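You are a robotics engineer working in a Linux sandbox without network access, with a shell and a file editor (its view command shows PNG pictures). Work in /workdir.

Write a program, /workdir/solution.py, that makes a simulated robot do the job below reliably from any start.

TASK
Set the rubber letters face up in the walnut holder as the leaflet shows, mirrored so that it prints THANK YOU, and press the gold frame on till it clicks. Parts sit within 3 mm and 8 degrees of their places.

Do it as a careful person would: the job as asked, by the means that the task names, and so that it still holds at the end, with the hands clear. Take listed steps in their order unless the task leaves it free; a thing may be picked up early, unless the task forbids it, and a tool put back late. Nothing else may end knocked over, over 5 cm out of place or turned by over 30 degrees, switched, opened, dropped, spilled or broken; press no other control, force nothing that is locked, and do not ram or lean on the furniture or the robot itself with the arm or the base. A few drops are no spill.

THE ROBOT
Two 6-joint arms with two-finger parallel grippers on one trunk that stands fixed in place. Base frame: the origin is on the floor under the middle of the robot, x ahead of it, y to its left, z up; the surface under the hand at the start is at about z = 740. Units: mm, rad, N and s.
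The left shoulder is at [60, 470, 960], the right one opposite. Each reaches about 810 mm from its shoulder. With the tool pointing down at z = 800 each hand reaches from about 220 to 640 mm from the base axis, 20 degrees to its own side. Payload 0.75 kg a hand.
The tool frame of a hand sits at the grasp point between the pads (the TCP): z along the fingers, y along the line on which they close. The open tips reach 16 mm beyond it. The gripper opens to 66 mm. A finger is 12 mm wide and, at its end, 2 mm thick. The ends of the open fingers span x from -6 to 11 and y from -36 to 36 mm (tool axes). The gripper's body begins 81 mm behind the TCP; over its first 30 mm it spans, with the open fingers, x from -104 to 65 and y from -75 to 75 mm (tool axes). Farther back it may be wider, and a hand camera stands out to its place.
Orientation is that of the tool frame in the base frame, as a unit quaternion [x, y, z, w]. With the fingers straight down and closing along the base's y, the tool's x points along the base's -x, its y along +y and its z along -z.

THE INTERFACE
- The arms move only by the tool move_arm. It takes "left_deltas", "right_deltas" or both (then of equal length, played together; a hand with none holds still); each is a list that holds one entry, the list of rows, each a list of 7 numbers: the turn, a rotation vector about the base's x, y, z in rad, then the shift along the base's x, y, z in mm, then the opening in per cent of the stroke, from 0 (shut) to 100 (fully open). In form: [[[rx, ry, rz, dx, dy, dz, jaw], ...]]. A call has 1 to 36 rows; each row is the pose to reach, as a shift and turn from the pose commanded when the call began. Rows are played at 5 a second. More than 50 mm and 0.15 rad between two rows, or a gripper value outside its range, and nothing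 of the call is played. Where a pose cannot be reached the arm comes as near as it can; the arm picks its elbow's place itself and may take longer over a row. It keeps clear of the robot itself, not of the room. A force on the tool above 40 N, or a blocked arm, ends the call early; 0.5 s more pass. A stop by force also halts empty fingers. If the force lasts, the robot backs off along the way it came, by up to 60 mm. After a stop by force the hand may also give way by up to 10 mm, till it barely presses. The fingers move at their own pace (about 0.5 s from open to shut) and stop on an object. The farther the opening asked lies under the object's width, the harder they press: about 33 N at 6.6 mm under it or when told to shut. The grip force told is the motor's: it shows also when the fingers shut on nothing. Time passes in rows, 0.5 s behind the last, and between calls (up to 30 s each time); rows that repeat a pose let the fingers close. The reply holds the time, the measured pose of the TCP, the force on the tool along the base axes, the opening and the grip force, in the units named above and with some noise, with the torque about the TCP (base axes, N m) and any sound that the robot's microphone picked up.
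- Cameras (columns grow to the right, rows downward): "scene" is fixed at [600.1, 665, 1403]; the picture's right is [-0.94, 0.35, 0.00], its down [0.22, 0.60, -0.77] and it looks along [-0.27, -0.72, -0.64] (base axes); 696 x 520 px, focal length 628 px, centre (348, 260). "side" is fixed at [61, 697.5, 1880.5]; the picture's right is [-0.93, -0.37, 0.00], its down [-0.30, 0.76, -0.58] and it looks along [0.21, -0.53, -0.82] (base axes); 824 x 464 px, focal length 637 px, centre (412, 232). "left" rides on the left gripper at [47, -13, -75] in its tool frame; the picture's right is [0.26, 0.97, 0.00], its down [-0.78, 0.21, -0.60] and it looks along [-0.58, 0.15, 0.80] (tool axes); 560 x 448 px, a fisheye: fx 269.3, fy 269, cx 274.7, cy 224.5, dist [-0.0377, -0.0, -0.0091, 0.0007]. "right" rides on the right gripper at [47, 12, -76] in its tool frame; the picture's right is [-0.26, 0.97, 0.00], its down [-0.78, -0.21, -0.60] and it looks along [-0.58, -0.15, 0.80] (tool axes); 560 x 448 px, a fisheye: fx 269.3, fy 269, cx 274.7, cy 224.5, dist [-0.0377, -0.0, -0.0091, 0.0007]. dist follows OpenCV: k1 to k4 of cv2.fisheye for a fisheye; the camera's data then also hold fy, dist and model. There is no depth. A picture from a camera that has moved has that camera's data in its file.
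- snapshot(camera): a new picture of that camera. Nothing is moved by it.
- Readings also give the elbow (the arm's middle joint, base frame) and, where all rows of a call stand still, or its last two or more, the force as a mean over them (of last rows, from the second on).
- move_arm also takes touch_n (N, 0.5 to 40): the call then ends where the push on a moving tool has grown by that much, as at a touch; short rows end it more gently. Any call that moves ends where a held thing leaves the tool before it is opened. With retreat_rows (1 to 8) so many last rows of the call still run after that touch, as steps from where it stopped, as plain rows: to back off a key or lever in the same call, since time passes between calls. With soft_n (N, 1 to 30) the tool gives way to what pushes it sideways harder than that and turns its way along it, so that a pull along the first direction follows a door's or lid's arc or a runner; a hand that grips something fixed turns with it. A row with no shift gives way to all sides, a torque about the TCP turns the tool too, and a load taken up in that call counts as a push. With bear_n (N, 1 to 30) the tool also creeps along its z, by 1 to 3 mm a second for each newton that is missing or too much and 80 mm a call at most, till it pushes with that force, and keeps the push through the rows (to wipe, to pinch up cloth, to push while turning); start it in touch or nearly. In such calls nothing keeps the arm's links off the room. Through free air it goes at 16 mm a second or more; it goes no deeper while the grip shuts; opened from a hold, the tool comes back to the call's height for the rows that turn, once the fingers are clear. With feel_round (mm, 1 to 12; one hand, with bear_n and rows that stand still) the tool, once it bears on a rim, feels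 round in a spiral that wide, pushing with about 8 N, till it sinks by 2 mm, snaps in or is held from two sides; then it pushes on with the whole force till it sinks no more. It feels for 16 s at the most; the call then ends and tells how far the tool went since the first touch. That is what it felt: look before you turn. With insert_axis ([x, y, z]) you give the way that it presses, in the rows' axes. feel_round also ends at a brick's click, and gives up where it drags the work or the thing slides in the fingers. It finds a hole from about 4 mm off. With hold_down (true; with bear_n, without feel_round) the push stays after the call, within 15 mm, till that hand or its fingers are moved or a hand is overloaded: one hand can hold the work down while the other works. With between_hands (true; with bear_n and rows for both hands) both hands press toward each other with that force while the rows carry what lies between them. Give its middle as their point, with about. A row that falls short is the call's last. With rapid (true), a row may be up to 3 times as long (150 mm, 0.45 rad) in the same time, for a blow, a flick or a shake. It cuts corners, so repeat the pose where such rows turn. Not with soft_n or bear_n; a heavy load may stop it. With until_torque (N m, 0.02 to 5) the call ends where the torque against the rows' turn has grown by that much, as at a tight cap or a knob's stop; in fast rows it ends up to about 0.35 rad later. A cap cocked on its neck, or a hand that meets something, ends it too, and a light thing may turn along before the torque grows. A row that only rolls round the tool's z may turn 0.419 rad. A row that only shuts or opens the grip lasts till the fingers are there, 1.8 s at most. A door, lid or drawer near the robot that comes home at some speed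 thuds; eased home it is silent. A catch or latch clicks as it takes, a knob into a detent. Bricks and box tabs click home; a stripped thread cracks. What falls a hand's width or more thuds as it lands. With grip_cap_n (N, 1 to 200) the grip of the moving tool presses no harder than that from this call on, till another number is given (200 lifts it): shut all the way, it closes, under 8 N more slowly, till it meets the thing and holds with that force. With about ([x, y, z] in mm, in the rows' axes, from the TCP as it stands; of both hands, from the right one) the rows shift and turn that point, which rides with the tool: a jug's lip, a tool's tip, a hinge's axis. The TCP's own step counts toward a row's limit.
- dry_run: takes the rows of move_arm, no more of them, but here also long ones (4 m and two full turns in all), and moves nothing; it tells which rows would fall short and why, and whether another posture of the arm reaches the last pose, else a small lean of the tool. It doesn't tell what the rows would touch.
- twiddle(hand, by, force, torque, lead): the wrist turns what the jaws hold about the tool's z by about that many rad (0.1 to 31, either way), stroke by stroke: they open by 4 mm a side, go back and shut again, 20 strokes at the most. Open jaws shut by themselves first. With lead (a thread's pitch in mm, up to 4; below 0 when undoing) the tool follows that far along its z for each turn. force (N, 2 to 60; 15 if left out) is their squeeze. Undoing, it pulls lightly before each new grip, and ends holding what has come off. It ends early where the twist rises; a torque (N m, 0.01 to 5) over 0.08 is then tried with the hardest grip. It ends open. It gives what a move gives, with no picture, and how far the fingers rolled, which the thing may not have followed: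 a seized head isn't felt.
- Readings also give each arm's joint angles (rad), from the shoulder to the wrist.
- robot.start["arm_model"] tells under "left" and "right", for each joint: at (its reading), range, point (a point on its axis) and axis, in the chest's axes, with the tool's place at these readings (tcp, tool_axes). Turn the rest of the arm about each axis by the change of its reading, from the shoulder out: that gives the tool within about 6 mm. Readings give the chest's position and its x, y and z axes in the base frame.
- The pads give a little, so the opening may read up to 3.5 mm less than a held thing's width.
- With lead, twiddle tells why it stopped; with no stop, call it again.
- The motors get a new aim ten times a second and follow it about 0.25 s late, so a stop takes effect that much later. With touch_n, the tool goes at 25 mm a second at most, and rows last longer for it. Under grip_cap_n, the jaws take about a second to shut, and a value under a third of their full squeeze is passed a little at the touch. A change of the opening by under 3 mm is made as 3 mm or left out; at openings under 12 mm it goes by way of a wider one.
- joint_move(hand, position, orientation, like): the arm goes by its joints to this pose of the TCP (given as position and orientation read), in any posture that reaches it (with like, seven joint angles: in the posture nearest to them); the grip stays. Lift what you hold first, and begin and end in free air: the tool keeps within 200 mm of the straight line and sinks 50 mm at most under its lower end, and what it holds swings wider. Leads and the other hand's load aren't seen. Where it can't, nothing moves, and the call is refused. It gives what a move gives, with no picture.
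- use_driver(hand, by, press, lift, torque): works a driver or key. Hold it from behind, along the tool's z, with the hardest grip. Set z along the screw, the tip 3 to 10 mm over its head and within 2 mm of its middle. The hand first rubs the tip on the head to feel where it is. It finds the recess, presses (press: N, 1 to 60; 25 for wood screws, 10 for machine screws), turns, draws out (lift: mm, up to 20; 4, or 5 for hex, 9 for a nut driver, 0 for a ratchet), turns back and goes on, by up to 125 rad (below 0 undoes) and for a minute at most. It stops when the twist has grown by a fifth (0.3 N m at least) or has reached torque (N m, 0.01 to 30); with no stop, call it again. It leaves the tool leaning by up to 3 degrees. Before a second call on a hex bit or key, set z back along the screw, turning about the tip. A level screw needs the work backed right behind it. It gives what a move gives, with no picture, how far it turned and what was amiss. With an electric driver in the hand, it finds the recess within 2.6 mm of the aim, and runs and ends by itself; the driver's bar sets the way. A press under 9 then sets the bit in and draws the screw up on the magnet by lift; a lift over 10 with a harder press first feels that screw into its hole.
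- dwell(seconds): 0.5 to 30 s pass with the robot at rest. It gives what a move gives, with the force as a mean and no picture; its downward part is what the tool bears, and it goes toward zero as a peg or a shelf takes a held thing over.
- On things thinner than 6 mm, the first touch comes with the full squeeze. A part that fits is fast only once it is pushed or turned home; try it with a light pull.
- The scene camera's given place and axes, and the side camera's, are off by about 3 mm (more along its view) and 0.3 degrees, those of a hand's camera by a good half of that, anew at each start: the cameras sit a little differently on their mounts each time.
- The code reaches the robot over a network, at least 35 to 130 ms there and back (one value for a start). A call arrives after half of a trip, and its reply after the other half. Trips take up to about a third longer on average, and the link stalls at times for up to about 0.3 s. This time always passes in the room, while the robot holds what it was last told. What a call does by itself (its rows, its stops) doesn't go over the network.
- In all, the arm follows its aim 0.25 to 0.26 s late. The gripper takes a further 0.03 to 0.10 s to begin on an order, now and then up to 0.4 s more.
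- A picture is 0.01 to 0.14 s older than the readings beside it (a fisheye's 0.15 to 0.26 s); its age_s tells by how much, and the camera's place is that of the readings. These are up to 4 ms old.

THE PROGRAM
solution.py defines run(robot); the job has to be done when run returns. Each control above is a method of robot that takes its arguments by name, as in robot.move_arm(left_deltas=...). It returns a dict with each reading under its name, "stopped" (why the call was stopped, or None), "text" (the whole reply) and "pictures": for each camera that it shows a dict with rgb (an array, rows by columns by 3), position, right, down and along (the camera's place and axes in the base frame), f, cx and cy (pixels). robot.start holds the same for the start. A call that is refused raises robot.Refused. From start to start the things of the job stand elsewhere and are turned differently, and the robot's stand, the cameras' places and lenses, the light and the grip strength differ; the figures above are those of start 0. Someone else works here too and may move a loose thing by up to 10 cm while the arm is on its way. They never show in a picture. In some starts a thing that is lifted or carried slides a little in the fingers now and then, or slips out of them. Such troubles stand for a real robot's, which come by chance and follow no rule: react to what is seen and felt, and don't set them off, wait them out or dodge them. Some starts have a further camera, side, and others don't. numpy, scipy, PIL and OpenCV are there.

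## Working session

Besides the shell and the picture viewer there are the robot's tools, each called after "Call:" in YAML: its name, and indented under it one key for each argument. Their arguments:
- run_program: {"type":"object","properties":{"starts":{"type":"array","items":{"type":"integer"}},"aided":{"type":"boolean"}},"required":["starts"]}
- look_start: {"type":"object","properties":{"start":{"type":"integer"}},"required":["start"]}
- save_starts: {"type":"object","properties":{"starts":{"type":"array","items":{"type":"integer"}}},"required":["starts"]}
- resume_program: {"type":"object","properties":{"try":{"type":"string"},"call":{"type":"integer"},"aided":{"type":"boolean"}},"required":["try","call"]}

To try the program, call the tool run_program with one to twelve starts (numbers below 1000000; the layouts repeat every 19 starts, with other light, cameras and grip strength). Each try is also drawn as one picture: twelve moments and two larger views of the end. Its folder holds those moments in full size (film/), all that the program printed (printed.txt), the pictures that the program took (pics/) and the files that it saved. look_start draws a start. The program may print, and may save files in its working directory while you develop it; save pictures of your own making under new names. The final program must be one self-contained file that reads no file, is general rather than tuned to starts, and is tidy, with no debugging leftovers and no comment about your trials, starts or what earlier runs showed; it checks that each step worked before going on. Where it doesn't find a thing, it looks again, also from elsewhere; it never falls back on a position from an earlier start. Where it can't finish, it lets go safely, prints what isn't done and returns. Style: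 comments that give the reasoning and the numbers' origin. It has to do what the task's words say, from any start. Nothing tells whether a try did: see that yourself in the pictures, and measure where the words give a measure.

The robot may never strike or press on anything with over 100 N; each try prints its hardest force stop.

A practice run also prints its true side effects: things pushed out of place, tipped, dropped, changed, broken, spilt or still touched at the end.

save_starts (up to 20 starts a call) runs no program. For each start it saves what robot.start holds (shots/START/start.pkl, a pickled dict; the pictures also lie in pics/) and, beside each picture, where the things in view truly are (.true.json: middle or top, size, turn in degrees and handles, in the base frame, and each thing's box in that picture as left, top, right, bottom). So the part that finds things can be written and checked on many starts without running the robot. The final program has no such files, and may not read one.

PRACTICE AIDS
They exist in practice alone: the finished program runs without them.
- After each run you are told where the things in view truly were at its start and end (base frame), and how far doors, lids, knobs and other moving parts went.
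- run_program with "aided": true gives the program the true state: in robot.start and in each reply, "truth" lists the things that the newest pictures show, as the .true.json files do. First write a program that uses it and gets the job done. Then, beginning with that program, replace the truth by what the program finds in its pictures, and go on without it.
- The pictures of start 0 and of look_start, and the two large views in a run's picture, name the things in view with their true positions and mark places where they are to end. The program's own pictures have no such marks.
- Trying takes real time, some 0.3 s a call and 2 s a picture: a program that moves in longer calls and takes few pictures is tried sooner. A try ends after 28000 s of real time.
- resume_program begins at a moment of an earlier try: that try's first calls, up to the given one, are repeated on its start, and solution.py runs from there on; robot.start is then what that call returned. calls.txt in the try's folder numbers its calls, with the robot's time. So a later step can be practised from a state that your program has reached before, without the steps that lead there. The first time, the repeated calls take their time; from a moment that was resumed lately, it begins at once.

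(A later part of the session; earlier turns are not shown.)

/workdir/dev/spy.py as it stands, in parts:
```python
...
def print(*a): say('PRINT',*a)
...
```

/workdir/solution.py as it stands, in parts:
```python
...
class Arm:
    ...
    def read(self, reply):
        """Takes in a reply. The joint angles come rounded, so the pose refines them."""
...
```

Call:
run_program:
  starts: [269,272,273,274,275,276,277,278,279,280,281,282]

```text
start 269: the program ran to its end; ended at 671 s after 325 calls; force stops 0; side effects: none; picture: runs/035_start269/film.png
truly, at the start (base frame, mm): letter t block middle [520.0, 286.0, 764.0], turned 140.0 degrees; letter h block middle [480.0, -273.0, 752.0], turned 166.0 degrees; letter a block middle [318.0, -119.0, 764.0], turned 55.0 degrees; letter n block middle [301.0, -1.0, 764.0], turned -123.0 degrees; letter k block middle [432.0, -145.0, 764.0], turned -9.0 degrees; maple leaf block middle [278.0, 238.0, 749.0], turned -30.0 degrees; letter y block middle [337.0, 158.0, 764.0], turned -94.0 degrees; letter o block middle [414.0, -214.0, 764.0], turned 136.0 degrees; letter u block middle [345.0, 230.0, 764.0], turned 122.0 degrees; gold retaining frame middle [505.0, 35.0, 757.0], turned -90.0 degrees; walnut stamp holder middle [420.0, 35.0, 765.0], turned -90.0 degrees; letter stamp board middle [420.0, 35.0, 749.0], turned -90.0 degrees; leaflet middle [684.0, -1.0, 873.0], turned -93.0 degrees; leaf-stamped t-shirt middle [448.0, -406.0, 770.0], its own corners (two of the hem, then the upper outer ends) [[467.0, -358.0, 742.0], [462.0, -423.0, 741.0], [465.0, -490.0, 741.0], [409.0, -344.0, 741.0]], the middle of its top edge [437.0, -459.0, 767.0], 21% lying open
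truly, at the end (base frame, mm): letter t block middle [420.0, -57.0, 782.0], turned -90.0 degrees; letter h block middle [420.0, -34.0, 782.0], turned -90.0 degrees; letter a block middle [420.0, -11.0, 782.0], turned -90.0 degrees; letter n block middle [420.0, 12.0, 782.0], turned 90.0 degrees; letter k block middle [420.0, 34.0, 782.0], turned -90.0 degrees; maple leaf block middle [420.0, 58.0, 782.0], turned -91.0 degrees; letter y block middle [420.0, 80.0, 782.0], turned -90.0 degrees; letter o block middle [420.0, 104.0, 782.0], turned 90.0 degrees; letter u block middle [420.0, 127.0, 782.0], turned -90.0 degrees; gold retaining frame middle [420.0, 34.0, 780.0], turned -90.0 degrees; leaf-stamped t-shirt middle [448.0, -406.0, 770.0], its own corners (two of the hem, then the upper outer ends) [[467.0, -358.0, 742.0], [462.0, -423.0, 741.0], [465.0, -490.0, 741.0], [409.0, -344.0, 741.0]], the middle of its top edge [437.0, -459.0, 767.0], 21% lying open; folded yellow t-shirt middle [410.0, -711.0, 750.0], turned -91.0 degrees; walnut stamp holder middle [420.0, 34.0, 765.0], turned -90.0 degrees; letter stamp board middle [420.0, 35.0, 749.0], turned -90.0 degrees
The stamp is set and closed.

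start 272: the program ran to its end; ended at 559 s after 295 calls; force stops 0; side effects: none; picture: runs/035_start272/film.png
truly, at the start (base frame, mm): letter t block middle [502.0, 301.0, 764.0], turned 166.0 degrees; letter h block middle [314.0, -188.0, 764.0], turned -113.0 degrees; letter a block middle [469.0, -134.0, 764.0], turned 159.0 degrees; letter n block middle [346.0, 8.0, 764.0], turned 74.0 degrees; letter k block middle [318.0, -281.0, 754.0], turned 180.0 degrees; maple leaf block middle [326.0, 298.0, 764.0], turned 61.0 degrees; letter y block middle [351.0, 81.0, 764.0], turned -18.0 degrees; letter o block middle [415.0, -232.0, 764.0], turned -136.0 degrees; letter u block middle [530.0, 257.0, 764.0], turned 7.0 degrees; gold retaining frame middle [505.0, 35.0, 757.0], turned -90.0 degrees; walnut stamp holder middle [420.0, 35.0, 765.0], turned -90.0 degrees; letter stamp board middle [420.0, 35.0, 749.0], turned -90.0 degrees; leaf-stamped t-shirt middle [448.0, -406.0, 770.0], its own corners (two of the hem, then the upper outer ends) [[467.0, -358.0, 742.0], [462.0, -423.0, 741.0], [465.0, -490.0, 741.0], [409.0, -344.0, 741.0]], the middle of its top edge [437.0, -459.0, 767.0], 21% lying open; leaflet middle [685.0, -26.0, 873.0], turned -92.0 degrees
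truly, at the end (base frame, mm): letter t block middle [420.0, -57.0, 782.0], turned -90.0 degrees; letter h block middle [420.0, -34.0, 782.0], turned -90.0 degrees; letter a block middle [420.0, -12.0, 782.0], turned -90.0 degrees; letter n block middle [420.0, 12.0, 782.0], turned 90.0 degrees; letter k block middle [420.0, 35.0, 782.0], turned -90.0 degrees; maple leaf block middle [420.0, 57.0, 782.0], turned -90.0 degrees; letter y block middle [420.0, 81.0, 782.0], turned -90.0 degrees; letter o block middle [420.0, 103.0, 782.0], turned 90.0 degrees; letter u block middle [420.0, 126.0, 782.0], turned -90.0 degrees; gold retaining frame middle [420.0, 35.0, 780.0], turned -90.0 degrees; leaf-stamped t-shirt middle [448.0, -406.0, 770.0], its own corners (two of the hem, then the upper outer ends) [[467.0, -358.0, 742.0], [462.0, -423.0, 741.0], [465.0, -490.0, 741.0], [409.0, -344.0, 741.0]], the middle of its top edge [437.0, -459.0, 767.0], 21% lying open; folded yellow t-shirt middle [410.0, -710.0, 750.0], turned -91.0 degrees; walnut stamp holder middle [420.0, 35.0, 765.0], turned -90.0 degrees; letter stamp board middle [420.0, 35.0, 749.0], turned -90.0 degrees
The stamp is set and closed.

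start 273: the program ran to its end; ended at 579 s after 299 calls; force stops 0; side effects: none; picture: runs/035_start273/film.png
truly, at the start (base frame, mm): letter t block middle [486.0, 266.0, 764.0], turned 25.0 degrees; letter h block middle [470.0, -142.0, 764.0], turned -21.0 degrees; letter a block middle [449.0, -271.0, 749.0], turned -149.0 degrees; letter n block middle [332.0, 287.0, 764.0], turned 103.0 degrees; letter k block middle [287.0, -221.0, 764.0], turned 132.0 degrees; maple leaf block middle [269.0, 302.0, 764.0], turned -54.0 degrees; letter y block middle [291.0, 149.0, 764.0], turned -179.0 degrees; letter o block middle [348.0, -170.0, 764.0], turned -154.0 degrees; letter u block middle [407.0, 257.0, 764.0], turned 144.0 degrees; gold retaining frame middle [455.0, 35.0, 757.0], turned -90.0 degrees; walnut stamp holder middle [370.0, 35.0, 765.0], turned -90.0 degrees; letter stamp board middle [370.0, 35.0, 749.0], turned -90.0 degrees; leaflet middle [623.0, -37.0, 873.0], turned -84.0 degrees; leaf-stamped t-shirt middle [398.0, -406.0, 770.0], its own corners (two of the hem, then the upper outer ends) [[417.0, -358.0, 742.0], [412.0, -423.0, 741.0], [415.0, -490.0, 741.0], [359.0, -344.0, 741.0]], the middle of its top edge [387.0, -459.0, 767.0], 21% lying open
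truly, at the end (base frame, mm): letter t block middle [369.0, -57.0, 782.0], turned -90.0 degrees; letter h block middle [369.0, -34.0, 782.0], turned -90.0 degrees; letter a block middle [369.0, -11.0, 782.0], turned -90.0 degrees; letter n block middle [369.0, 12.0, 782.0], turned -90.0 degrees; letter k block middle [369.0, 35.0, 782.0], turned -91.0 degrees; maple leaf block middle [369.0, 58.0, 782.0], turned -90.0 degrees; letter y block middle [369.0, 81.0, 782.0], turned -91.0 degrees; letter o block middle [369.0, 104.0, 782.0], turned 90.0 degrees; letter u block middle [370.0, 127.0, 782.0], turned -90.0 degrees; gold retaining frame middle [369.0, 35.0, 780.0], turned -90.0 degrees; leaf-stamped t-shirt middle [398.0, -406.0, 770.0], its own corners (two of the hem, then the upper outer ends) [[417.0, -358.0, 742.0], [412.0, -423.0, 741.0], [415.0, -490.0, 741.0], [359.0, -344.0, 741.0]], the middle of its top edge [387.0, -459.0, 767.0], 21% lying open; folded yellow t-shirt middle [360.0, -711.0, 750.0], turned -91.0 degrees; walnut stamp holder middle [369.0, 35.0, 765.0], turned -90.0 degrees; letter stamp board middle [370.0, 35.0, 749.0], turned -90.0 degrees
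The stamp is set and closed.

start 274: the program ran to its end; ended at 667 s after 340 calls; force stops 0; side effects: none; picture: runs/035_start274/film.png
truly, at the start (base frame, mm): letter t block middle [365.0, -94.0, 764.0], turned -171.0 degrees; letter h block middle [581.0, -267.0, 764.0], turned -24.0 degrees; letter a block middle [411.0, -232.0, 764.0], turned 92.0 degrees; letter n block middle [364.0, -162.0, 764.0], turned -148.0 degrees; letter k block middle [410.0, -414.0, 749.0], turned 27.0 degrees; maple leaf block middle [472.0, 192.0, 752.0], turned -153.0 degrees; letter y block middle [438.0, 74.0, 764.0], turned 116.0 degrees; letter o block middle [472.0, -342.0, 764.0], turned 156.0 degrees; letter u block middle [420.0, 127.0, 764.0], turned 27.0 degrees; gold retaining frame middle [555.0, -115.0, 757.0], turned -90.0 degrees; walnut stamp holder middle [470.0, -115.0, 765.0], turned -90.0 degrees; letter stamp board middle [470.0, -115.0, 749.0], turned -90.0 degrees; leaflet middle [719.0, -218.0, 873.0], turned -90.0 degrees
truly, at the end (base frame, mm): letter t block middle [470.0, -207.0, 782.0], turned -90.0 degrees; letter h block middle [470.0, -184.0, 782.0], turned -90.0 degrees; letter a block middle [469.0, -162.0, 782.0], turned -90.0 degrees; letter n block middle [470.0, -138.0, 782.0], turned -90.0 degrees; letter k block middle [469.0, -115.0, 782.0], turned -89.0 degrees; maple leaf block middle [469.0, -92.0, 782.0], turned -90.0 degrees; letter y block middle [469.0, -70.0, 782.0], turned -90.0 degrees; letter o block middle [469.0, -46.0, 782.0], turned 90.0 degrees; letter u block middle [469.0, -24.0, 782.0], turned -90.0 degrees; gold retaining frame middle [470.0, -115.0, 780.0], turned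 -90.0 degrees; leaf-stamped t-shirt middle [498.0, -556.0, 770.0], its own corners (two of the hem, then the upper outer ends) [[517.0, -507.0, 742.0], [512.0, -573.0, 741.0], [515.0, -640.0, 741.0], [459.0, -493.0, 741.0]], the middle of its top edge [487.0, -609.0, 767.0], 21% lying open; walnut stamp holder middle [470.0, -115.0, 765.0], turned -90.0 degrees; letter stamp board middle [470.0, -115.0, 749.0], turned -90.0 degrees
The stamp is set and closed.

start 275: the program ran to its end; ended at 605 s after 308 calls; force stops 0; side effects: none; picture: runs/035_start275/film.png
truly, at the start (base frame, mm): letter t block middle [460.0, 126.0, 764.0], turned 38.0 degrees; letter h block middle [428.0, -274.0, 764.0], turned -78.0 degrees; letter a block middle [306.0, -271.0, 764.0], turned -105.0 degrees; letter n block middle [385.0, 233.0, 752.0], turned -13.0 degrees; letter k block middle [327.0, -202.0, 764.0], turned 149.0 degrees; maple leaf block middle [348.0, -123.0, 764.0], turned 23.0 degrees; letter y block middle [337.0, -33.0, 764.0], turned 65.0 degrees; letter o block middle [526.0, -269.0, 764.0], turned -84.0 degrees; letter u block middle [321.0, 113.0, 764.0], turned -126.0 degrees; gold retaining frame middle [505.0, -65.0, 757.0], turned -90.0 degrees; walnut stamp holder middle [420.0, -65.0, 765.0], turned -90.0 degrees; letter stamp board middle [420.0, -65.0, 749.0], turned -90.0 degrees; leaflet middle [686.0, -141.0, 873.0], turned -84.0 degrees
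truly, at the end (base frame, mm): letter t block middle [419.0, -158.0, 782.0], turned -90.0 degrees; letter h block middle [419.0, -134.0, 782.0], turned -90.0 degrees; letter a block middle [419.0, -112.0, 782.0], turned -90.0 degrees; letter n block middle [419.0, -89.0, 782.0], turned 90.0 degrees; letter k block middle [420.0, -65.0, 782.0], turned -91.0 degrees; maple leaf block middle [419.0, -42.0, 782.0], turned -89.0 degrees; letter y block middle [419.0, -19.0, 782.0], turned -90.0 degrees; letter o block middle [419.0, 4.0, 782.0], turned -90.0 degrees; letter u block middle [419.0, 26.0, 782.0], turned -90.0 degrees; gold retaining frame middle [420.0, -65.0, 780.0], turned -90.0 degrees; leaf-stamped t-shirt middle [448.0, -506.0, 770.0], its own corners (two of the hem, then the upper outer ends) [[467.0, -458.0, 742.0], [462.0, -523.0, 741.0], [465.0, -590.0, 741.0], [409.0, -444.0, 741.0]], the middle of its top edge [437.0, -559.0, 767.0], 21% lying open; walnut stamp holder middle [420.0, -65.0, 765.0], turned -90.0 degrees; letter stamp board middle [420.0, -65.0, 749.0], turned -90.0 degrees
Looking again: a block is not where it was.
The stamp is set and closed.

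start 276: the program ran to its end; ended at 672 s after 341 calls; force stops 0; side effects: none; picture: runs/035_start276/film.png
truly, at the start (base frame, mm): letter t block middle [318.0, 209.0, 764.0], turned -78.0 degrees; letter h block middle [493.0, -303.0, 749.0], turned -125.0 degrees; letter a block middle [405.0, -190.0, 764.0], turned -75.0 degrees; letter n block middle [371.0, 182.0, 764.0], turned -131.0 degrees; letter k block middle [348.0, -143.0, 764.0], turned 15.0 degrees; maple leaf block middle [435.0, 176.0, 764.0], turned 102.0 degrees; letter y block middle [373.0, 130.0, 764.0], turned 33.0 degrees; letter o block middle [303.0, -267.0, 764.0], turned 31.0 degrees; letter u block middle [277.0, 176.0, 749.0], turned -6.0 degrees; gold retaining frame middle [505.0, -15.0, 757.0], turned -90.0 degrees; walnut stamp holder middle [420.0, -15.0, 765.0], turned -90.0 degrees; letter stamp board middle [420.0, -15.0, 749.0], turned -90.0 degrees; leaflet middle [690.0, 0.0, 873.0], turned -87.0 degrees; leaf-stamped t-shirt middle [448.0, -456.0, 770.0], its own corners (two of the hem, then the upper outer ends) [[467.0, -408.0, 742.0], [462.0, -473.0, 741.0], [465.0, -540.0, 741.0], [409.0, -394.0, 741.0]], the middle of its top edge [437.0, -509.0, 767.0], 21% lying open
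truly, at the end (base frame, mm): letter t block middle [419.0, -107.0, 782.0], turned -90.0 degrees; letter h block middle [419.0, -85.0, 782.0], turned -90.0 degrees; letter a block middle [419.0, -61.0, 782.0], turned -90.0 degrees; letter n block middle [419.0, -38.0, 782.0], turned -90.0 degrees; letter k block middle [419.0, -16.0, 782.0], turned -90.0 degrees; maple leaf block middle [419.0, 8.0, 782.0], turned -90.0 degrees; letter y block middle [419.0, 30.0, 782.0], turned -90.0 degrees; letter o block middle [419.0, 54.0, 782.0], turned -90.0 degrees; letter u block middle [419.0, 77.0, 782.0], turned -90.0 degrees; gold retaining frame middle [420.0, -15.0, 780.0], turned -90.0 degrees; leaf-stamped t-shirt middle [448.0, -456.0, 770.0], its own corners (two of the hem, then the upper outer ends) [[467.0, -408.0, 742.0], [462.0, -473.0, 741.0], [465.0, -540.0, 741.0], [409.0, -394.0, 741.0]], the middle of its top edge [437.0, -509.0, 767.0], 21% lying open
The stamp is set and closed.

start 277: the program ran to its end; ended at 542 s after 285 calls; force stops 0; side effects: none; picture: runs/035_start277/film.png
truly, at the start (base frame, mm): letter t block middle [279.0, 173.0, 764.0], turned 30.0 degrees; letter h block middle [471.0, -272.0, 749.0], turned 26.0 degrees; letter a block middle [459.0, -121.0, 764.0], turned 34.0 degrees; letter n block middle [276.0, 277.0, 764.0], turned 138.0 degrees; letter k block middle [278.0, -162.0, 764.0], turned 56.0 degrees; maple leaf block middle [292.0, 15.0, 764.0], turned 153.0 degrees; letter y block middle [363.0, 205.0, 764.0], turned -175.0 degrees; letter o block middle [309.0, -89.0, 764.0], turned 1.0 degrees; letter u block middle [506.0, 292.0, 754.0], turned -58.0 degrees; gold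 retaining frame middle [455.0, 35.0, 757.0], turned -90.0 degrees; walnut stamp holder middle [370.0, 35.0, 765.0], turned -90.0 degrees; letter stamp board middle [370.0, 35.0, 749.0], turned -90.0 degrees; leaflet middle [644.0, -50.0, 873.0], turned -93.0 degrees; leaf-stamped t-shirt middle [398.0, -406.0, 770.0], its own corners (two of the hem, then the upper outer ends) [[417.0, -358.0, 742.0], [412.0, -423.0, 741.0], [415.0, -490.0, 741.0], [359.0, -344.0, 741.0]], the middle of its top edge [387.0, -459.0, 767.0], 21% lying open
truly, at the end (base frame, mm): letter t block middle [369.0, -57.0, 782.0], turned -90.0 degrees; letter h block middle [369.0, -34.0, 782.0], turned -90.0 degrees; letter a block middle [369.0, -11.0, 782.0], turned -90.0 degrees; letter n block middle [369.0, 12.0, 782.0], turned 90.0 degrees; letter k block middle [369.0, 35.0, 782.0], turned -90.0 degrees; maple leaf block middle [370.0, 58.0, 782.0], turned -90.0 degrees; letter y block middle [369.0, 81.0, 782.0], turned -90.0 degrees; letter o block middle [370.0, 104.0, 782.0], turned -91.0 degrees; letter u block middle [370.0, 127.0, 782.0], turned -90.0 degrees; gold retaining frame middle [370.0, 35.0, 780.0], turned -90.0 degrees; leaf-stamped t-shirt middle [398.0, -406.0, 770.0], its own corners (two of the hem, then the upper outer ends) [[417.0, -358.0, 742.0], [412.0, -423.0, 741.0], [415.0, -490.0, 741.0], [359.0, -344.0, 741.0]], the middle of its top edge [387.0, -459.0, 767.0], 21% lying open; folded yellow t-shirt middle [360.0, -711.0, 750.0], turned -91.0 degrees; walnut stamp holder middle [370.0, 35.0, 765.0], turned -90.0 degrees; letter stamp board middle [370.0, 35.0, 749.0], turned -90.0 degrees
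truly, parts that move: door lever turns from 0 (shut) to 40 (open) degrees: -0 at the start, -0 to -0 on the way, -0 at the end
The stamp is set and closed.

start 278: the program ran to its end; ended at 474 s after 267 calls; force stops 0; side effects: none; picture: runs/035_start278/film.png
truly, at the start (base frame, mm): letter t block middle [535.0, 139.0, 764.0], turned 72.0 degrees; letter h block middle [404.0, -310.0, 764.0], turned 95.0 degrees; letter a block middle [400.0, -259.0, 764.0], turned 83.0 degrees; letter n block middle [330.0, -55.0, 764.0], turned -55.0 degrees; letter k block middle [306.0, -223.0, 764.0], turned -130.0 degrees; maple leaf block middle [308.0, 105.0, 764.0], turned 176.0 degrees; letter y block middle [424.0, 74.0, 764.0], turned -147.0 degrees; letter o block middle [453.0, -252.0, 764.0], turned -58.0 degrees; letter u block middle [308.0, 187.0, 764.0], turned 61.0 degrees; gold retaining frame middle [505.0, -65.0, 757.0], turned -90.0 degrees; walnut stamp holder middle [420.0, -65.0, 765.0], turned -90.0 degrees; letter stamp board middle [420.0, -65.0, 749.0], turned -90.0 degrees; leaflet middle [660.0, -137.0, 873.0], turned -88.0 degrees
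truly, at the end (base frame, mm): letter t block middle [419.0, -157.0, 782.0], turned -90.0 degrees; letter h block middle [419.0, -134.0, 782.0], turned -90.0 degrees; letter a block middle [419.0, -111.0, 782.0], turned -90.0 degrees; letter n block middle [419.0, -88.0, 782.0], turned -90.0 degrees; letter k block middle [419.0, -65.0, 782.0], turned -90.0 degrees; maple leaf block middle [419.0, -42.0, 782.0], turned -90.0 degrees; letter y block middle [419.0, -19.0, 782.0], turned -90.0 degrees; letter o block middle [419.0, 4.0, 782.0], turned 90.0 degrees; letter u block middle [419.0, 27.0, 782.0], turned -90.0 degrees; gold retaining frame middle [420.0, -65.0, 780.0], turned -90.0 degrees; leaf-stamped t-shirt middle [448.0, -506.0, 770.0], its own corners (two of the hem, then the upper outer ends) [[467.0, -458.0, 742.0], [462.0, -523.0, 741.0], [465.0, -590.0, 741.0], [409.0, -444.0, 741.0]], the middle of its top edge [437.0, -559.0, 767.0], 21% lying open; walnut stamp holder middle [420.0, -65.0, 765.0], turned -90.0 degrees; letter stamp board middle [420.0, -65.0, 749.0], turned -90.0 degrees
The stamp is set and closed.

start 279: the program ran to its end; ended at 619 s after 325 calls; force stops 0; side effects: none; picture: runs/035_start279/film.png
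truly, at the start (base frame, mm): letter t block middle [267.0, 127.0, 752.0], turned -93.0 degrees; letter h block middle [351.0, -144.0, 764.0], turned -54.0 degrees; letter a block middle [533.0, -234.0, 764.0], turned -153.0 degrees; letter n block middle [512.0, 173.0, 764.0], turned -52.0 degrees; letter k block middle [445.0, -248.0, 764.0], turned -3.0 degrees; maple leaf block middle [441.0, 186.0, 764.0], turned 122.0 degrees; letter y block middle [338.0, 68.0, 764.0], turned -155.0 degrees; letter o block middle [422.0, -159.0, 764.0], turned 45.0 degrees; letter u block middle [439.0, 249.0, 764.0], turned 116.0 degrees; gold retaining frame middle [505.0, -15.0, 757.0], turned -90.0 degrees; walnut stamp holder middle [420.0, -15.0, 765.0], turned -90.0 degrees; letter stamp board middle [420.0, -15.0, 749.0], turned -90.0 degrees; leaflet middle [671.0, 26.0, 873.0], turned -93.0 degrees
truly, at the end (base frame, mm): letter t block middle [420.0, -107.0, 782.0], turned -90.0 degrees; letter h block middle [420.0, -84.0, 782.0], turned -90.0 degrees; letter a block middle [420.0, -61.0, 782.0], turned -89.0 degrees; letter n block middle [420.0, -38.0, 782.0], turned -90.0 degrees; letter k block middle [420.0, -15.0, 782.0], turned -90.0 degrees; maple leaf block middle [420.0, 8.0, 782.0], turned -90.0 degrees; letter y block middle [420.0, 32.0, 782.0], turned -89.0 degrees; letter o block middle [419.0, 54.0, 782.0], turned -90.0 degrees; letter u block middle [419.0, 78.0, 782.0], turned -90.0 degrees; gold retaining frame middle [420.0, -14.0, 780.0], turned -90.0 degrees; leaf-stamped t-shirt middle [448.0, -456.0, 770.0], its own corners (two of the hem, then the upper outer ends) [[467.0, -408.0, 742.0], [462.0, -473.0, 741.0], [465.0, -540.0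, 741.0], [409.0, -394.0, 741.0]], the middle of its top edge [437.0, -509.0, 767.0], 21% lying open; walnut stamp holder middle [420.0, -14.0, 765.0], turned -90.0 degrees
Looking again: a block is not where it was.
The stamp is set and closed.

start 280: the program ran to its end; ended at 826 s after 383 calls; force stops 0; side effects: none; picture: runs/035_start280/film.png
truly, at the start (base frame, mm): letter t block middle [556.0, 263.0, 749.0], turned 27.0 degrees; letter h block middle [368.0, -203.0, 764.0], turned 88.0 degrees; letter a block middle [515.0, -179.0, 764.0], turned 70.0 degrees; letter n block middle [552.0, 308.0, 754.0], turned -156.0 degrees; letter k block middle [302.0, -259.0, 749.0], turned -125.0 degrees; maple leaf block middle [316.0, 301.0, 764.0], turned -141.0 degrees; letter y block middle [357.0, 157.0, 764.0], turned 10.0 degrees; letter o block middle [413.0, -202.0, 764.0], turned 66.0 degrees; letter u block middle [304.0, 157.0, 764.0], turned 7.0 degrees; gold retaining frame middle [505.0, 35.0, 757.0], turned -90.0 degrees; walnut stamp holder middle [420.0, 35.0, 765.0], turned -90.0 degrees; letter stamp board middle [420.0, 35.0, 749.0], turned -90.0 degrees; leaf-stamped t-shirt middle [448.0, -406.0, 770.0], its own corners (two of the hem, then the upper outer ends) [[467.0, -358.0, 742.0], [462.0, -423.0, 741.0], [465.0, -490.0, 741.0], [409.0, -344.0, 741.0]], the middle of its top edge [437.0, -459.0, 767.0], 21% lying open; leaflet middle [697.0, 34.0, 873.0], turned -89.0 degrees
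truly, at the end (base frame, mm): letter t block middle [420.0, -57.0, 782.0], turned -90.0 degrees; letter h block middle [420.0, -35.0, 782.0], turned -90.0 degrees; letter a block middle [420.0, -12.0, 782.0], turned -90.0 degrees; letter n block middle [420.0, 11.0, 782.0], turned 90.0 degrees; letter k block middle [420.0, 35.0, 782.0], turned -90.0 degrees; maple leaf block middle [420.0, 57.0, 782.0], turned -90.0 degrees; letter y block middle [420.0, 80.0, 782.0], turned -90.0 degrees; letter o block middle [420.0, 103.0, 782.0], turned -90.0 degrees; letter u block middle [420.0, 126.0, 782.0], turned -90.0 degrees; gold retaining frame middle [420.0, 34.0, 780.0], turned -90.0 degrees; leaf-stamped t-shirt middle [448.0, -406.0, 770.0], its own corners (two of the hem, then the upper outer ends) [[467.0, -358.0, 742.0], [462.0, -423.0, 741.0], [465.0, -490.0, 741.0], [409.0, -344.0, 741.0]], the middle of its top edge [437.0, -459.0, 767.0], 21% lying open; folded yellow t-shirt middle [410.0, -711.0, 750.0], turned -91.0 degrees; walnut stamp holder middle [420.0, 34.0, 765.0], turned -90.0 degrees; letter stamp board middle [420.0, 35.0, 749.0], turned -90.0 degrees
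truly, parts that move: door lever turns from 0 (shut) to 40 (open) degrees: -0 at the start, -0 to -0 on the way, -0 at the end
Looking again: the left arm was stopped (stopped in row 5 (left hand): the held thing left the tool; the commanded pose is now the measured one).
The stamp is set and closed.

start 281: the program ran to its end; ended at 478 s after 273 calls; force stops 0; side effects: none; picture: runs/035_start281/film.png
truly, at the start (base frame, mm): letter t block middle [392.0, 234.0, 764.0], turned 170.0 degrees; letter h block middle [360.0, -94.0, 764.0], turned -74.0 degrees; letter a block middle [509.0, -228.0, 764.0], turned 96.0 degrees; letter n block middle [312.0, 132.0, 764.0], turned -161.0 degrees; letter k block middle [518.0, -110.0, 764.0], turned 82.0 degrees; maple leaf block middle [316.0, -34.0, 764.0], turned -163.0 degrees; letter y block middle [363.0, 182.0, 764.0], turned -44.0 degrees; letter o block middle [401.0, -133.0, 764.0], turned -128.0 degrees; letter u block middle [313.0, 172.0, 764.0], turned -76.0 degrees; gold retaining frame middle [505.0, 35.0, 757.0], turned -90.0 degrees; walnut stamp holder middle [420.0, 35.0, 765.0], turned -90.0 degrees; letter stamp board middle [420.0, 35.0, 749.0], turned -90.0 degrees; leaflet middle [701.0, -49.0, 873.0], turned -93.0 degrees; leaf-stamped t-shirt middle [448.0, -406.0, 770.0], its own corners (two of the hem, then the upper outer ends) [[467.0, -358.0, 742.0], [462.0, -423.0, 741.0], [465.0, -490.0, 741.0], [409.0, -344.0, 741.0]], the middle of its top edge [437.0, -459.0, 767.0], 21% lying open
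truly, at the end (base frame, mm): letter t block middle [419.0, -57.0, 782.0], turned -90.0 degrees; letter h block middle [419.0, -34.0, 782.0], turned -90.0 degrees; letter a block middle [419.0, -11.0, 782.0], turned -90.0 degrees; letter n block middle [420.0, 11.0, 782.0], turned -90.0 degrees; letter k block middle [419.0, 35.0, 782.0], turned -90.0 degrees; maple leaf block middle [420.0, 57.0, 782.0], turned -90.0 degrees; letter y block middle [419.0, 81.0, 782.0], turned -90.0 degrees; letter o block middle [420.0, 103.0, 782.0], turned 90.0 degrees; letter u block middle [420.0, 127.0, 782.0], turned -90.0 degrees; gold retaining frame middle [420.0, 35.0, 780.0], turned -90.0 degrees; leaf-stamped t-shirt middle [448.0, -406.0, 770.0], its own corners (two of the hem, then the upper outer ends) [[467.0, -358.0, 742.0], [462.0, -423.0, 741.0], [465.0, -490.0, 741.0], [409.0, -344.0, 741.0]], the middle of its top edge [437.0, -459.0, 767.0], 21% lying open; folded yellow t-shirt middle [410.0, -710.0, 750.0], turned -91.0 degrees; walnut stamp holder middle [420.0, 35.0, 765.0], turned -90.0 degrees; letter stamp board middle [420.0, 35.0, 749.0], turned -90.0 degrees
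The stamp is set and closed.

start 282: the program ran to its end; ended at 720 s after 348 calls; force stops 0; side effects: none; picture: runs/035_start282/film.png
truly, at the start (base frame, mm): letter t block middle [439.0, 287.0, 749.0], turned 87.0 degrees; letter h block middle [552.0, -314.0, 749.0], turned 128.0 degrees; letter a block middle [324.0, -137.0, 749.0], turned 113.0 degrees; letter n block middle [366.0, 116.0, 764.0], turned 57.0 degrees; letter k block middle [579.0, -155.0, 764.0], turned -129.0 degrees; maple leaf block middle [512.0, 193.0, 764.0], turned 54.0 degrees; letter y block middle [410.0, -24.0, 764.0], turned 89.0 degrees; letter o block middle [389.0, -173.0, 764.0], turned -165.0 degrees; letter u block middle [353.0, 73.0, 764.0], turned -4.0 degrees; gold retaining frame middle [560.0, 14.0, 757.0], turned 84.0 degrees; walnut stamp holder middle [470.0, -15.0, 765.0], turned -90.0 degrees; letter stamp board middle [470.0, -15.0, 749.0], turned -90.0 degrees
truly, at the end (base frame, mm): letter t block middle [470.0, -107.0, 782.0], turned -90.0 degrees; letter h block middle [470.0, -84.0, 782.0], turned -90.0 degrees; letter a block middle [470.0, -61.0, 782.0], turned -90.0 degrees; letter n block middle [470.0, -38.0, 782.0], turned 90.0 degrees; letter k block middle [470.0, -15.0, 782.0], turned -90.0 degrees; maple leaf block middle [470.0, 8.0, 782.0], turned -90.0 degrees; letter y block middle [470.0, 31.0, 782.0], turned -90.0 degrees; letter o block middle [470.0, 54.0, 782.0], turned 90.0 degrees; letter u block middle [470.0, 77.0, 782.0], turned -90.0 degrees; gold retaining frame middle [470.0, -15.0, 780.0], turned 90.0 degrees; leaf-stamped t-shirt middle [498.0, -456.0, 770.0], its own corners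 (two of the hem, then the upper outer ends) [[517.0, -408.0, 742.0], [512.0, -473.0, 741.0], [515.0, -540.0, 741.0], [459.0, -394.0, 741.0]], the middle of its top edge [487.0, -509.0, 767.0], 21% lying open
The stamp is set and closed.
```

```bash
cd /workdir; cmp solution.py dev/solution_035.py && echo same; wc -l solution.py; python3 -c "import ast;ast.parse(open('solution.py').read());print('parses')"; grep -n "open(\|pickle\|truth\|imwrite\|\.save(" solution.py; ls runs | grep ^035; for s in 275 279 280; do echo "== $s"; cat runs/035_start$s/printed.txt | tail -30; ls runs/035_start$s; done
```

```text
same
2348 solution.py
parses
1552:            if near and self.is_open(point):
1558:            if len(self.blocks) + len(self.seated) < 9 and self.is_open(point):
1562:    def is_open(self, point):
035_start269
035_start272
035_start273
035_start274
035_start275
035_start276
035_start277
035_start278
035_start279
035_start280
035_start281
035_start282
== 275
Looking again: a block is not where it was.
The stamp is set and closed.
calls.txt
film
film.png
pics
printed.txt
solution.py
== 279
Looking again: a block is not where it was.
The stamp is set and closed.
calls.txt
film
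film.png
pics
printed.txt
solution.py
== 280
Looking again: the left arm was stopped (stopped in row 5 (left hand): the held thing left the tool; the commanded pose is now the measured one).
The stamp is set and closed.
calls.txt
film
film.png
pics
printed.txt
solution.py
```

View /workdir/runs/035_start280/film.png

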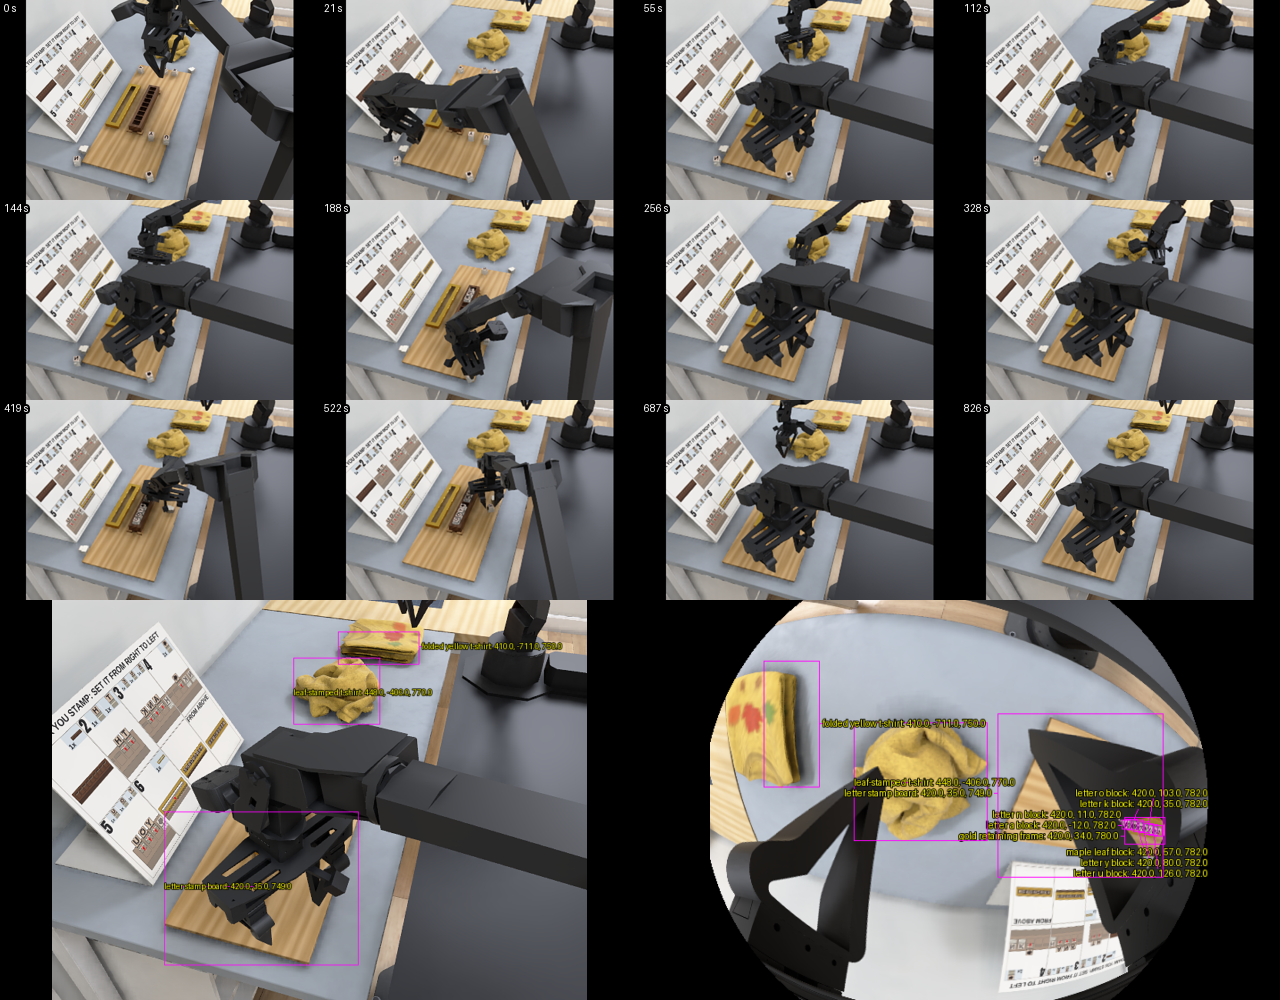

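```bash
cd /workdir; grep -n -i -B6 -A4 "left the tool" runs/035_start280/calls.txt | cut -c1-260; for s in 275 279 280; do echo "== $s"; wc -l runs/035_start$s/calls.txt; ls runs/035_start$s/pics | grep png | tr '\n' ' '; echo; done; cat dev/contact.py
```

```text
== 275
308 runs/035_start275/calls.txt
000_left.png 000_right.png 000_scene.png 000_side.png 001_scene.png 002_left.png 003_right.png 004_left.png 005_right.png 011_left.png 014_left.png 016_left.png 019_left.png 022_left.png 027_right.png 030_right.png 032_right.png 035_right.png 038_right.png 043_left.png 049_left.png 054_left.png 059_right.png 065_right.png 067_right.png 077_right.png 081_right.png 083_right.png 089_right.png 091_right.png 098_right.png 102_right.png 108_right.png 110_right.png 120_right.png 122_right.png 130_right.png 132_right.png 142_right.png 144_right.png 150_right.png 152_right.png 162_right.png 164_right.png 170_right.png 172_right.png 184_right.png 186_right.png 191_right.png 193_right.png 201_right.png 211_right.png 214_left.png 220_left.png 222_left.png 231_left.png 235_left.png 238_left.png 242_left.png 244_left.png 250_left.png 254_left.png 257_right.png 262_right.png 264_right.png 266_right.png 268_right.png 271_right.png 275_left.png 277_left.png 279_left.png 281_left.png 283_left.png 287_right.png 293_right.png 295_right.png 305_right.png 307_right.png 310_left.png 314_right.png 319_right.png 321_right.png 329_right.png 334_right.png 343_right.png 346_left.png 
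== 279
325 runs/035_start279/calls.txt
000_left.png 000_right.png 000_scene.png 000_side.png 001_scene.png 002_left.png 003_right.png 004_left.png 005_right.png 011_left.png 014_left.png 016_left.png 019_left.png 022_left.png 026_right.png 028_right.png 030_right.png 033_right.png 036_right.png 040_right.png 042_right.png 048_right.png 051_right.png 061_right.png 064_right.png 070_right.png 072_right.png 082_right.png 087_left.png 093_left.png 095_left.png 104_left.png 108_right.png 113_right.png 115_right.png 117_right.png 120_right.png 123_right.png 127_left.png 130_left.png 132_left.png 134_left.png 138_left.png 142_right.png 148_right.png 150_right.png 159_right.png 163_left.png 169_left.png 171_left.png 181_left.png 184_left.png 189_left.png 191_left.png 201_left.png 204_right.png 210_right.png 212_right.png 222_right.png 225_left.png 231_left.png 233_left.png 243_left.png 245_left.png 249_left.png 251_left.png 255_left.png 260_left.png 264_left.png 268_right.png 271_right.png 273_right.png 275_right.png 281_right.png 285_right.png 287_right.png 293_right.png 295_right.png 305_right.png 308_right.png 311_left.png 314_right.png 320_right.png 322_right.png 332_right.png 335_right.png 346_right.png 351_right.png 360_right.png 364_left.png 
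== 280
383 runs/035_start280/calls.txt
000_left.png 000_right.png 000_scene.png 000_side.png 001_scene.png 002_left.png 003_right.png 004_left.png 005_right.png 011_left.png 014_left.png 016_left.png 019_left.png 022_left.png 026_right.png 028_right.png 031_right.png 034_right.png 037_right.png 041_right.png 043_right.png 051_right.png 053_right.png 064_right.png 067_right.png 074_right.png 081_right.png 083_right.png 093_right.png 097_left.png 103_left.png 105_left.png 111_left.png 114_left.png 119_left.png 122_left.png 131_left.png 134_left.png 139_left.png 142_left.png 151_left.png 155_right.png 162_right.png 164_right.png 173_right.png 177_left.png 184_left.png 186_left.png 196_left.png 199_right.png 203_right.png 205_right.png 209_left.png 212_left.png 214_left.png 218_right.png 223_right.png 227_right.png 231_left.png 234_left.png 236_left.png 239_left.png 244_left.png 249_left.png 252_right.png 254_right.png 257_right.png 259_right.png 264_right.png 268_right.png 272_left.png 274_left.png 277_left.png 279_left.png 285_left.png 287_left.png 296_left.png 300_right.png 305_right.png 309_right.png 311_right.png 316_right.png 319_right.png 328_right.png 330_right.png 333_left.png 337_left.png 347_left.png 350_left.png 353_left.png 355_left.png 357_left.png 360_right.png 363_right.png 365_right.png 368_right.png 371_right.png 374_left.png 381_left.png 384_right.png 387_left.png 392_left.png 394_left.png 405_left.png 409_left.png 422_left.png 425_right.png 
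import sys,glob,cv2,numpy as np
d=sys.argv[1]; a,b=int(sys.argv[2]),int(sys.argv[3]); w=int(sys.argv[4]) if len(sys.argv)>4 else 200
F=sorted(glob.glob(f'/workdir/runs/{d}/pics/*.png'),key=lambda f:int(f.split('/')[-1].split('_')[0]))
ims=[]
for k,f in list(enumerate(F))[a:b]:
    im=cv2.resize(cv2.imread(f),(w,w*4//5),interpolation=cv2.INTER_AREA)
    cv2.putText(im,f"{k}:{f.split('/')[-1][:5]}",(2,12),0,0.45,(0,0,255),1); ims.append(im)
n=1600//w; ims+=[ims[0]*0]*(-len(ims)%n)
cv2.imwrite('/tmp/t.png',np.vstack([np.hstack(ims[k:k+n]) for k in range(0,len(ims),n)]))
print(len(F))
```

```bash
cd /workdir; python3 dev/contact.py 035_start280 14 110 160; sed -n 1,6p runs/035_start280/calls.txt | cut -c1-200; grep -n -i "stop\|held" runs/035_start280/calls.txt | cut -c1-200 | head
```

```text
107
1 0.1 s snapshot
2 1.5 s snapshot
3 1.7 s snapshot
4 1.9 s snapshot
5 2.2 s snapshot
6 3.3 s joint_move
```

View /tmp/t.png

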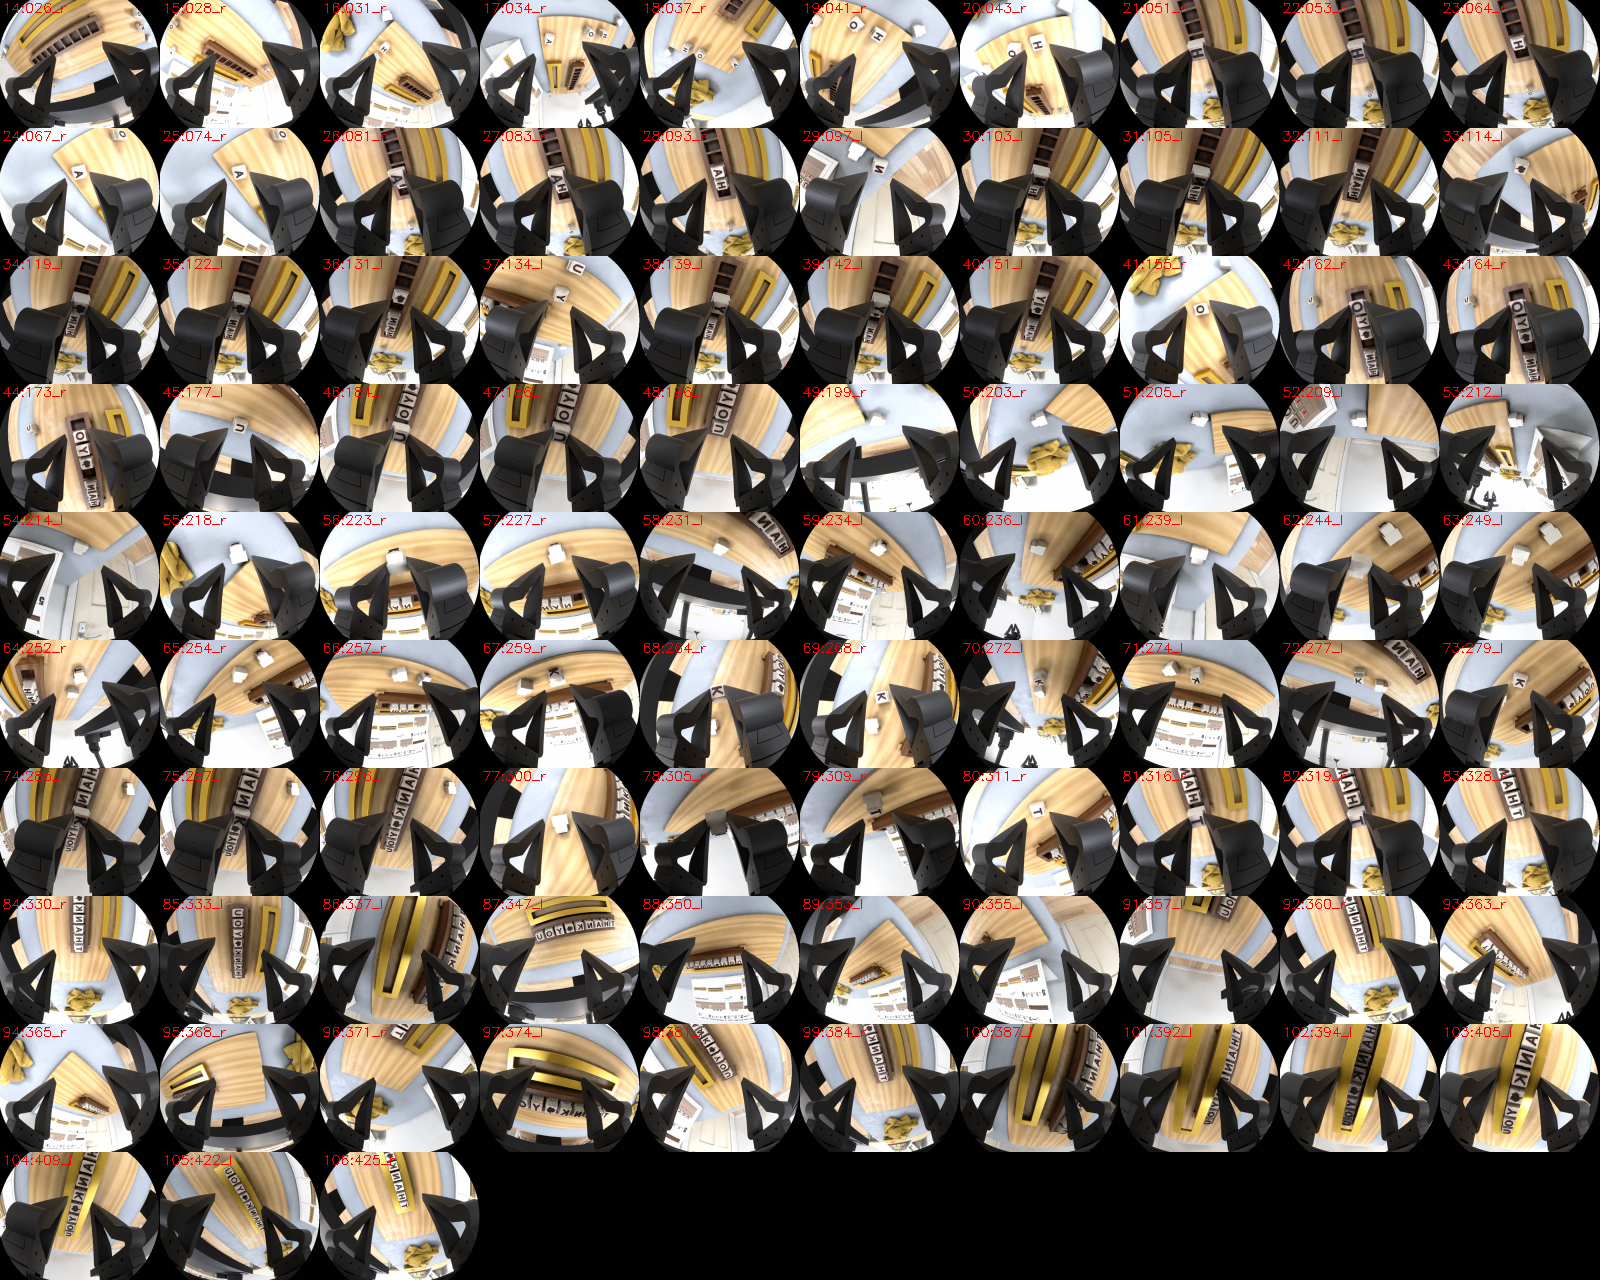

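```bash
cd /workdir; python3 dev/contact.py 035_start275 0 90 160; cp /tmp/t.png /tmp/t275.png; python3 dev/contact.py 035_start279 0 100 160; cp /tmp/t.png /tmp/t279.png
```

```text
86
90
```

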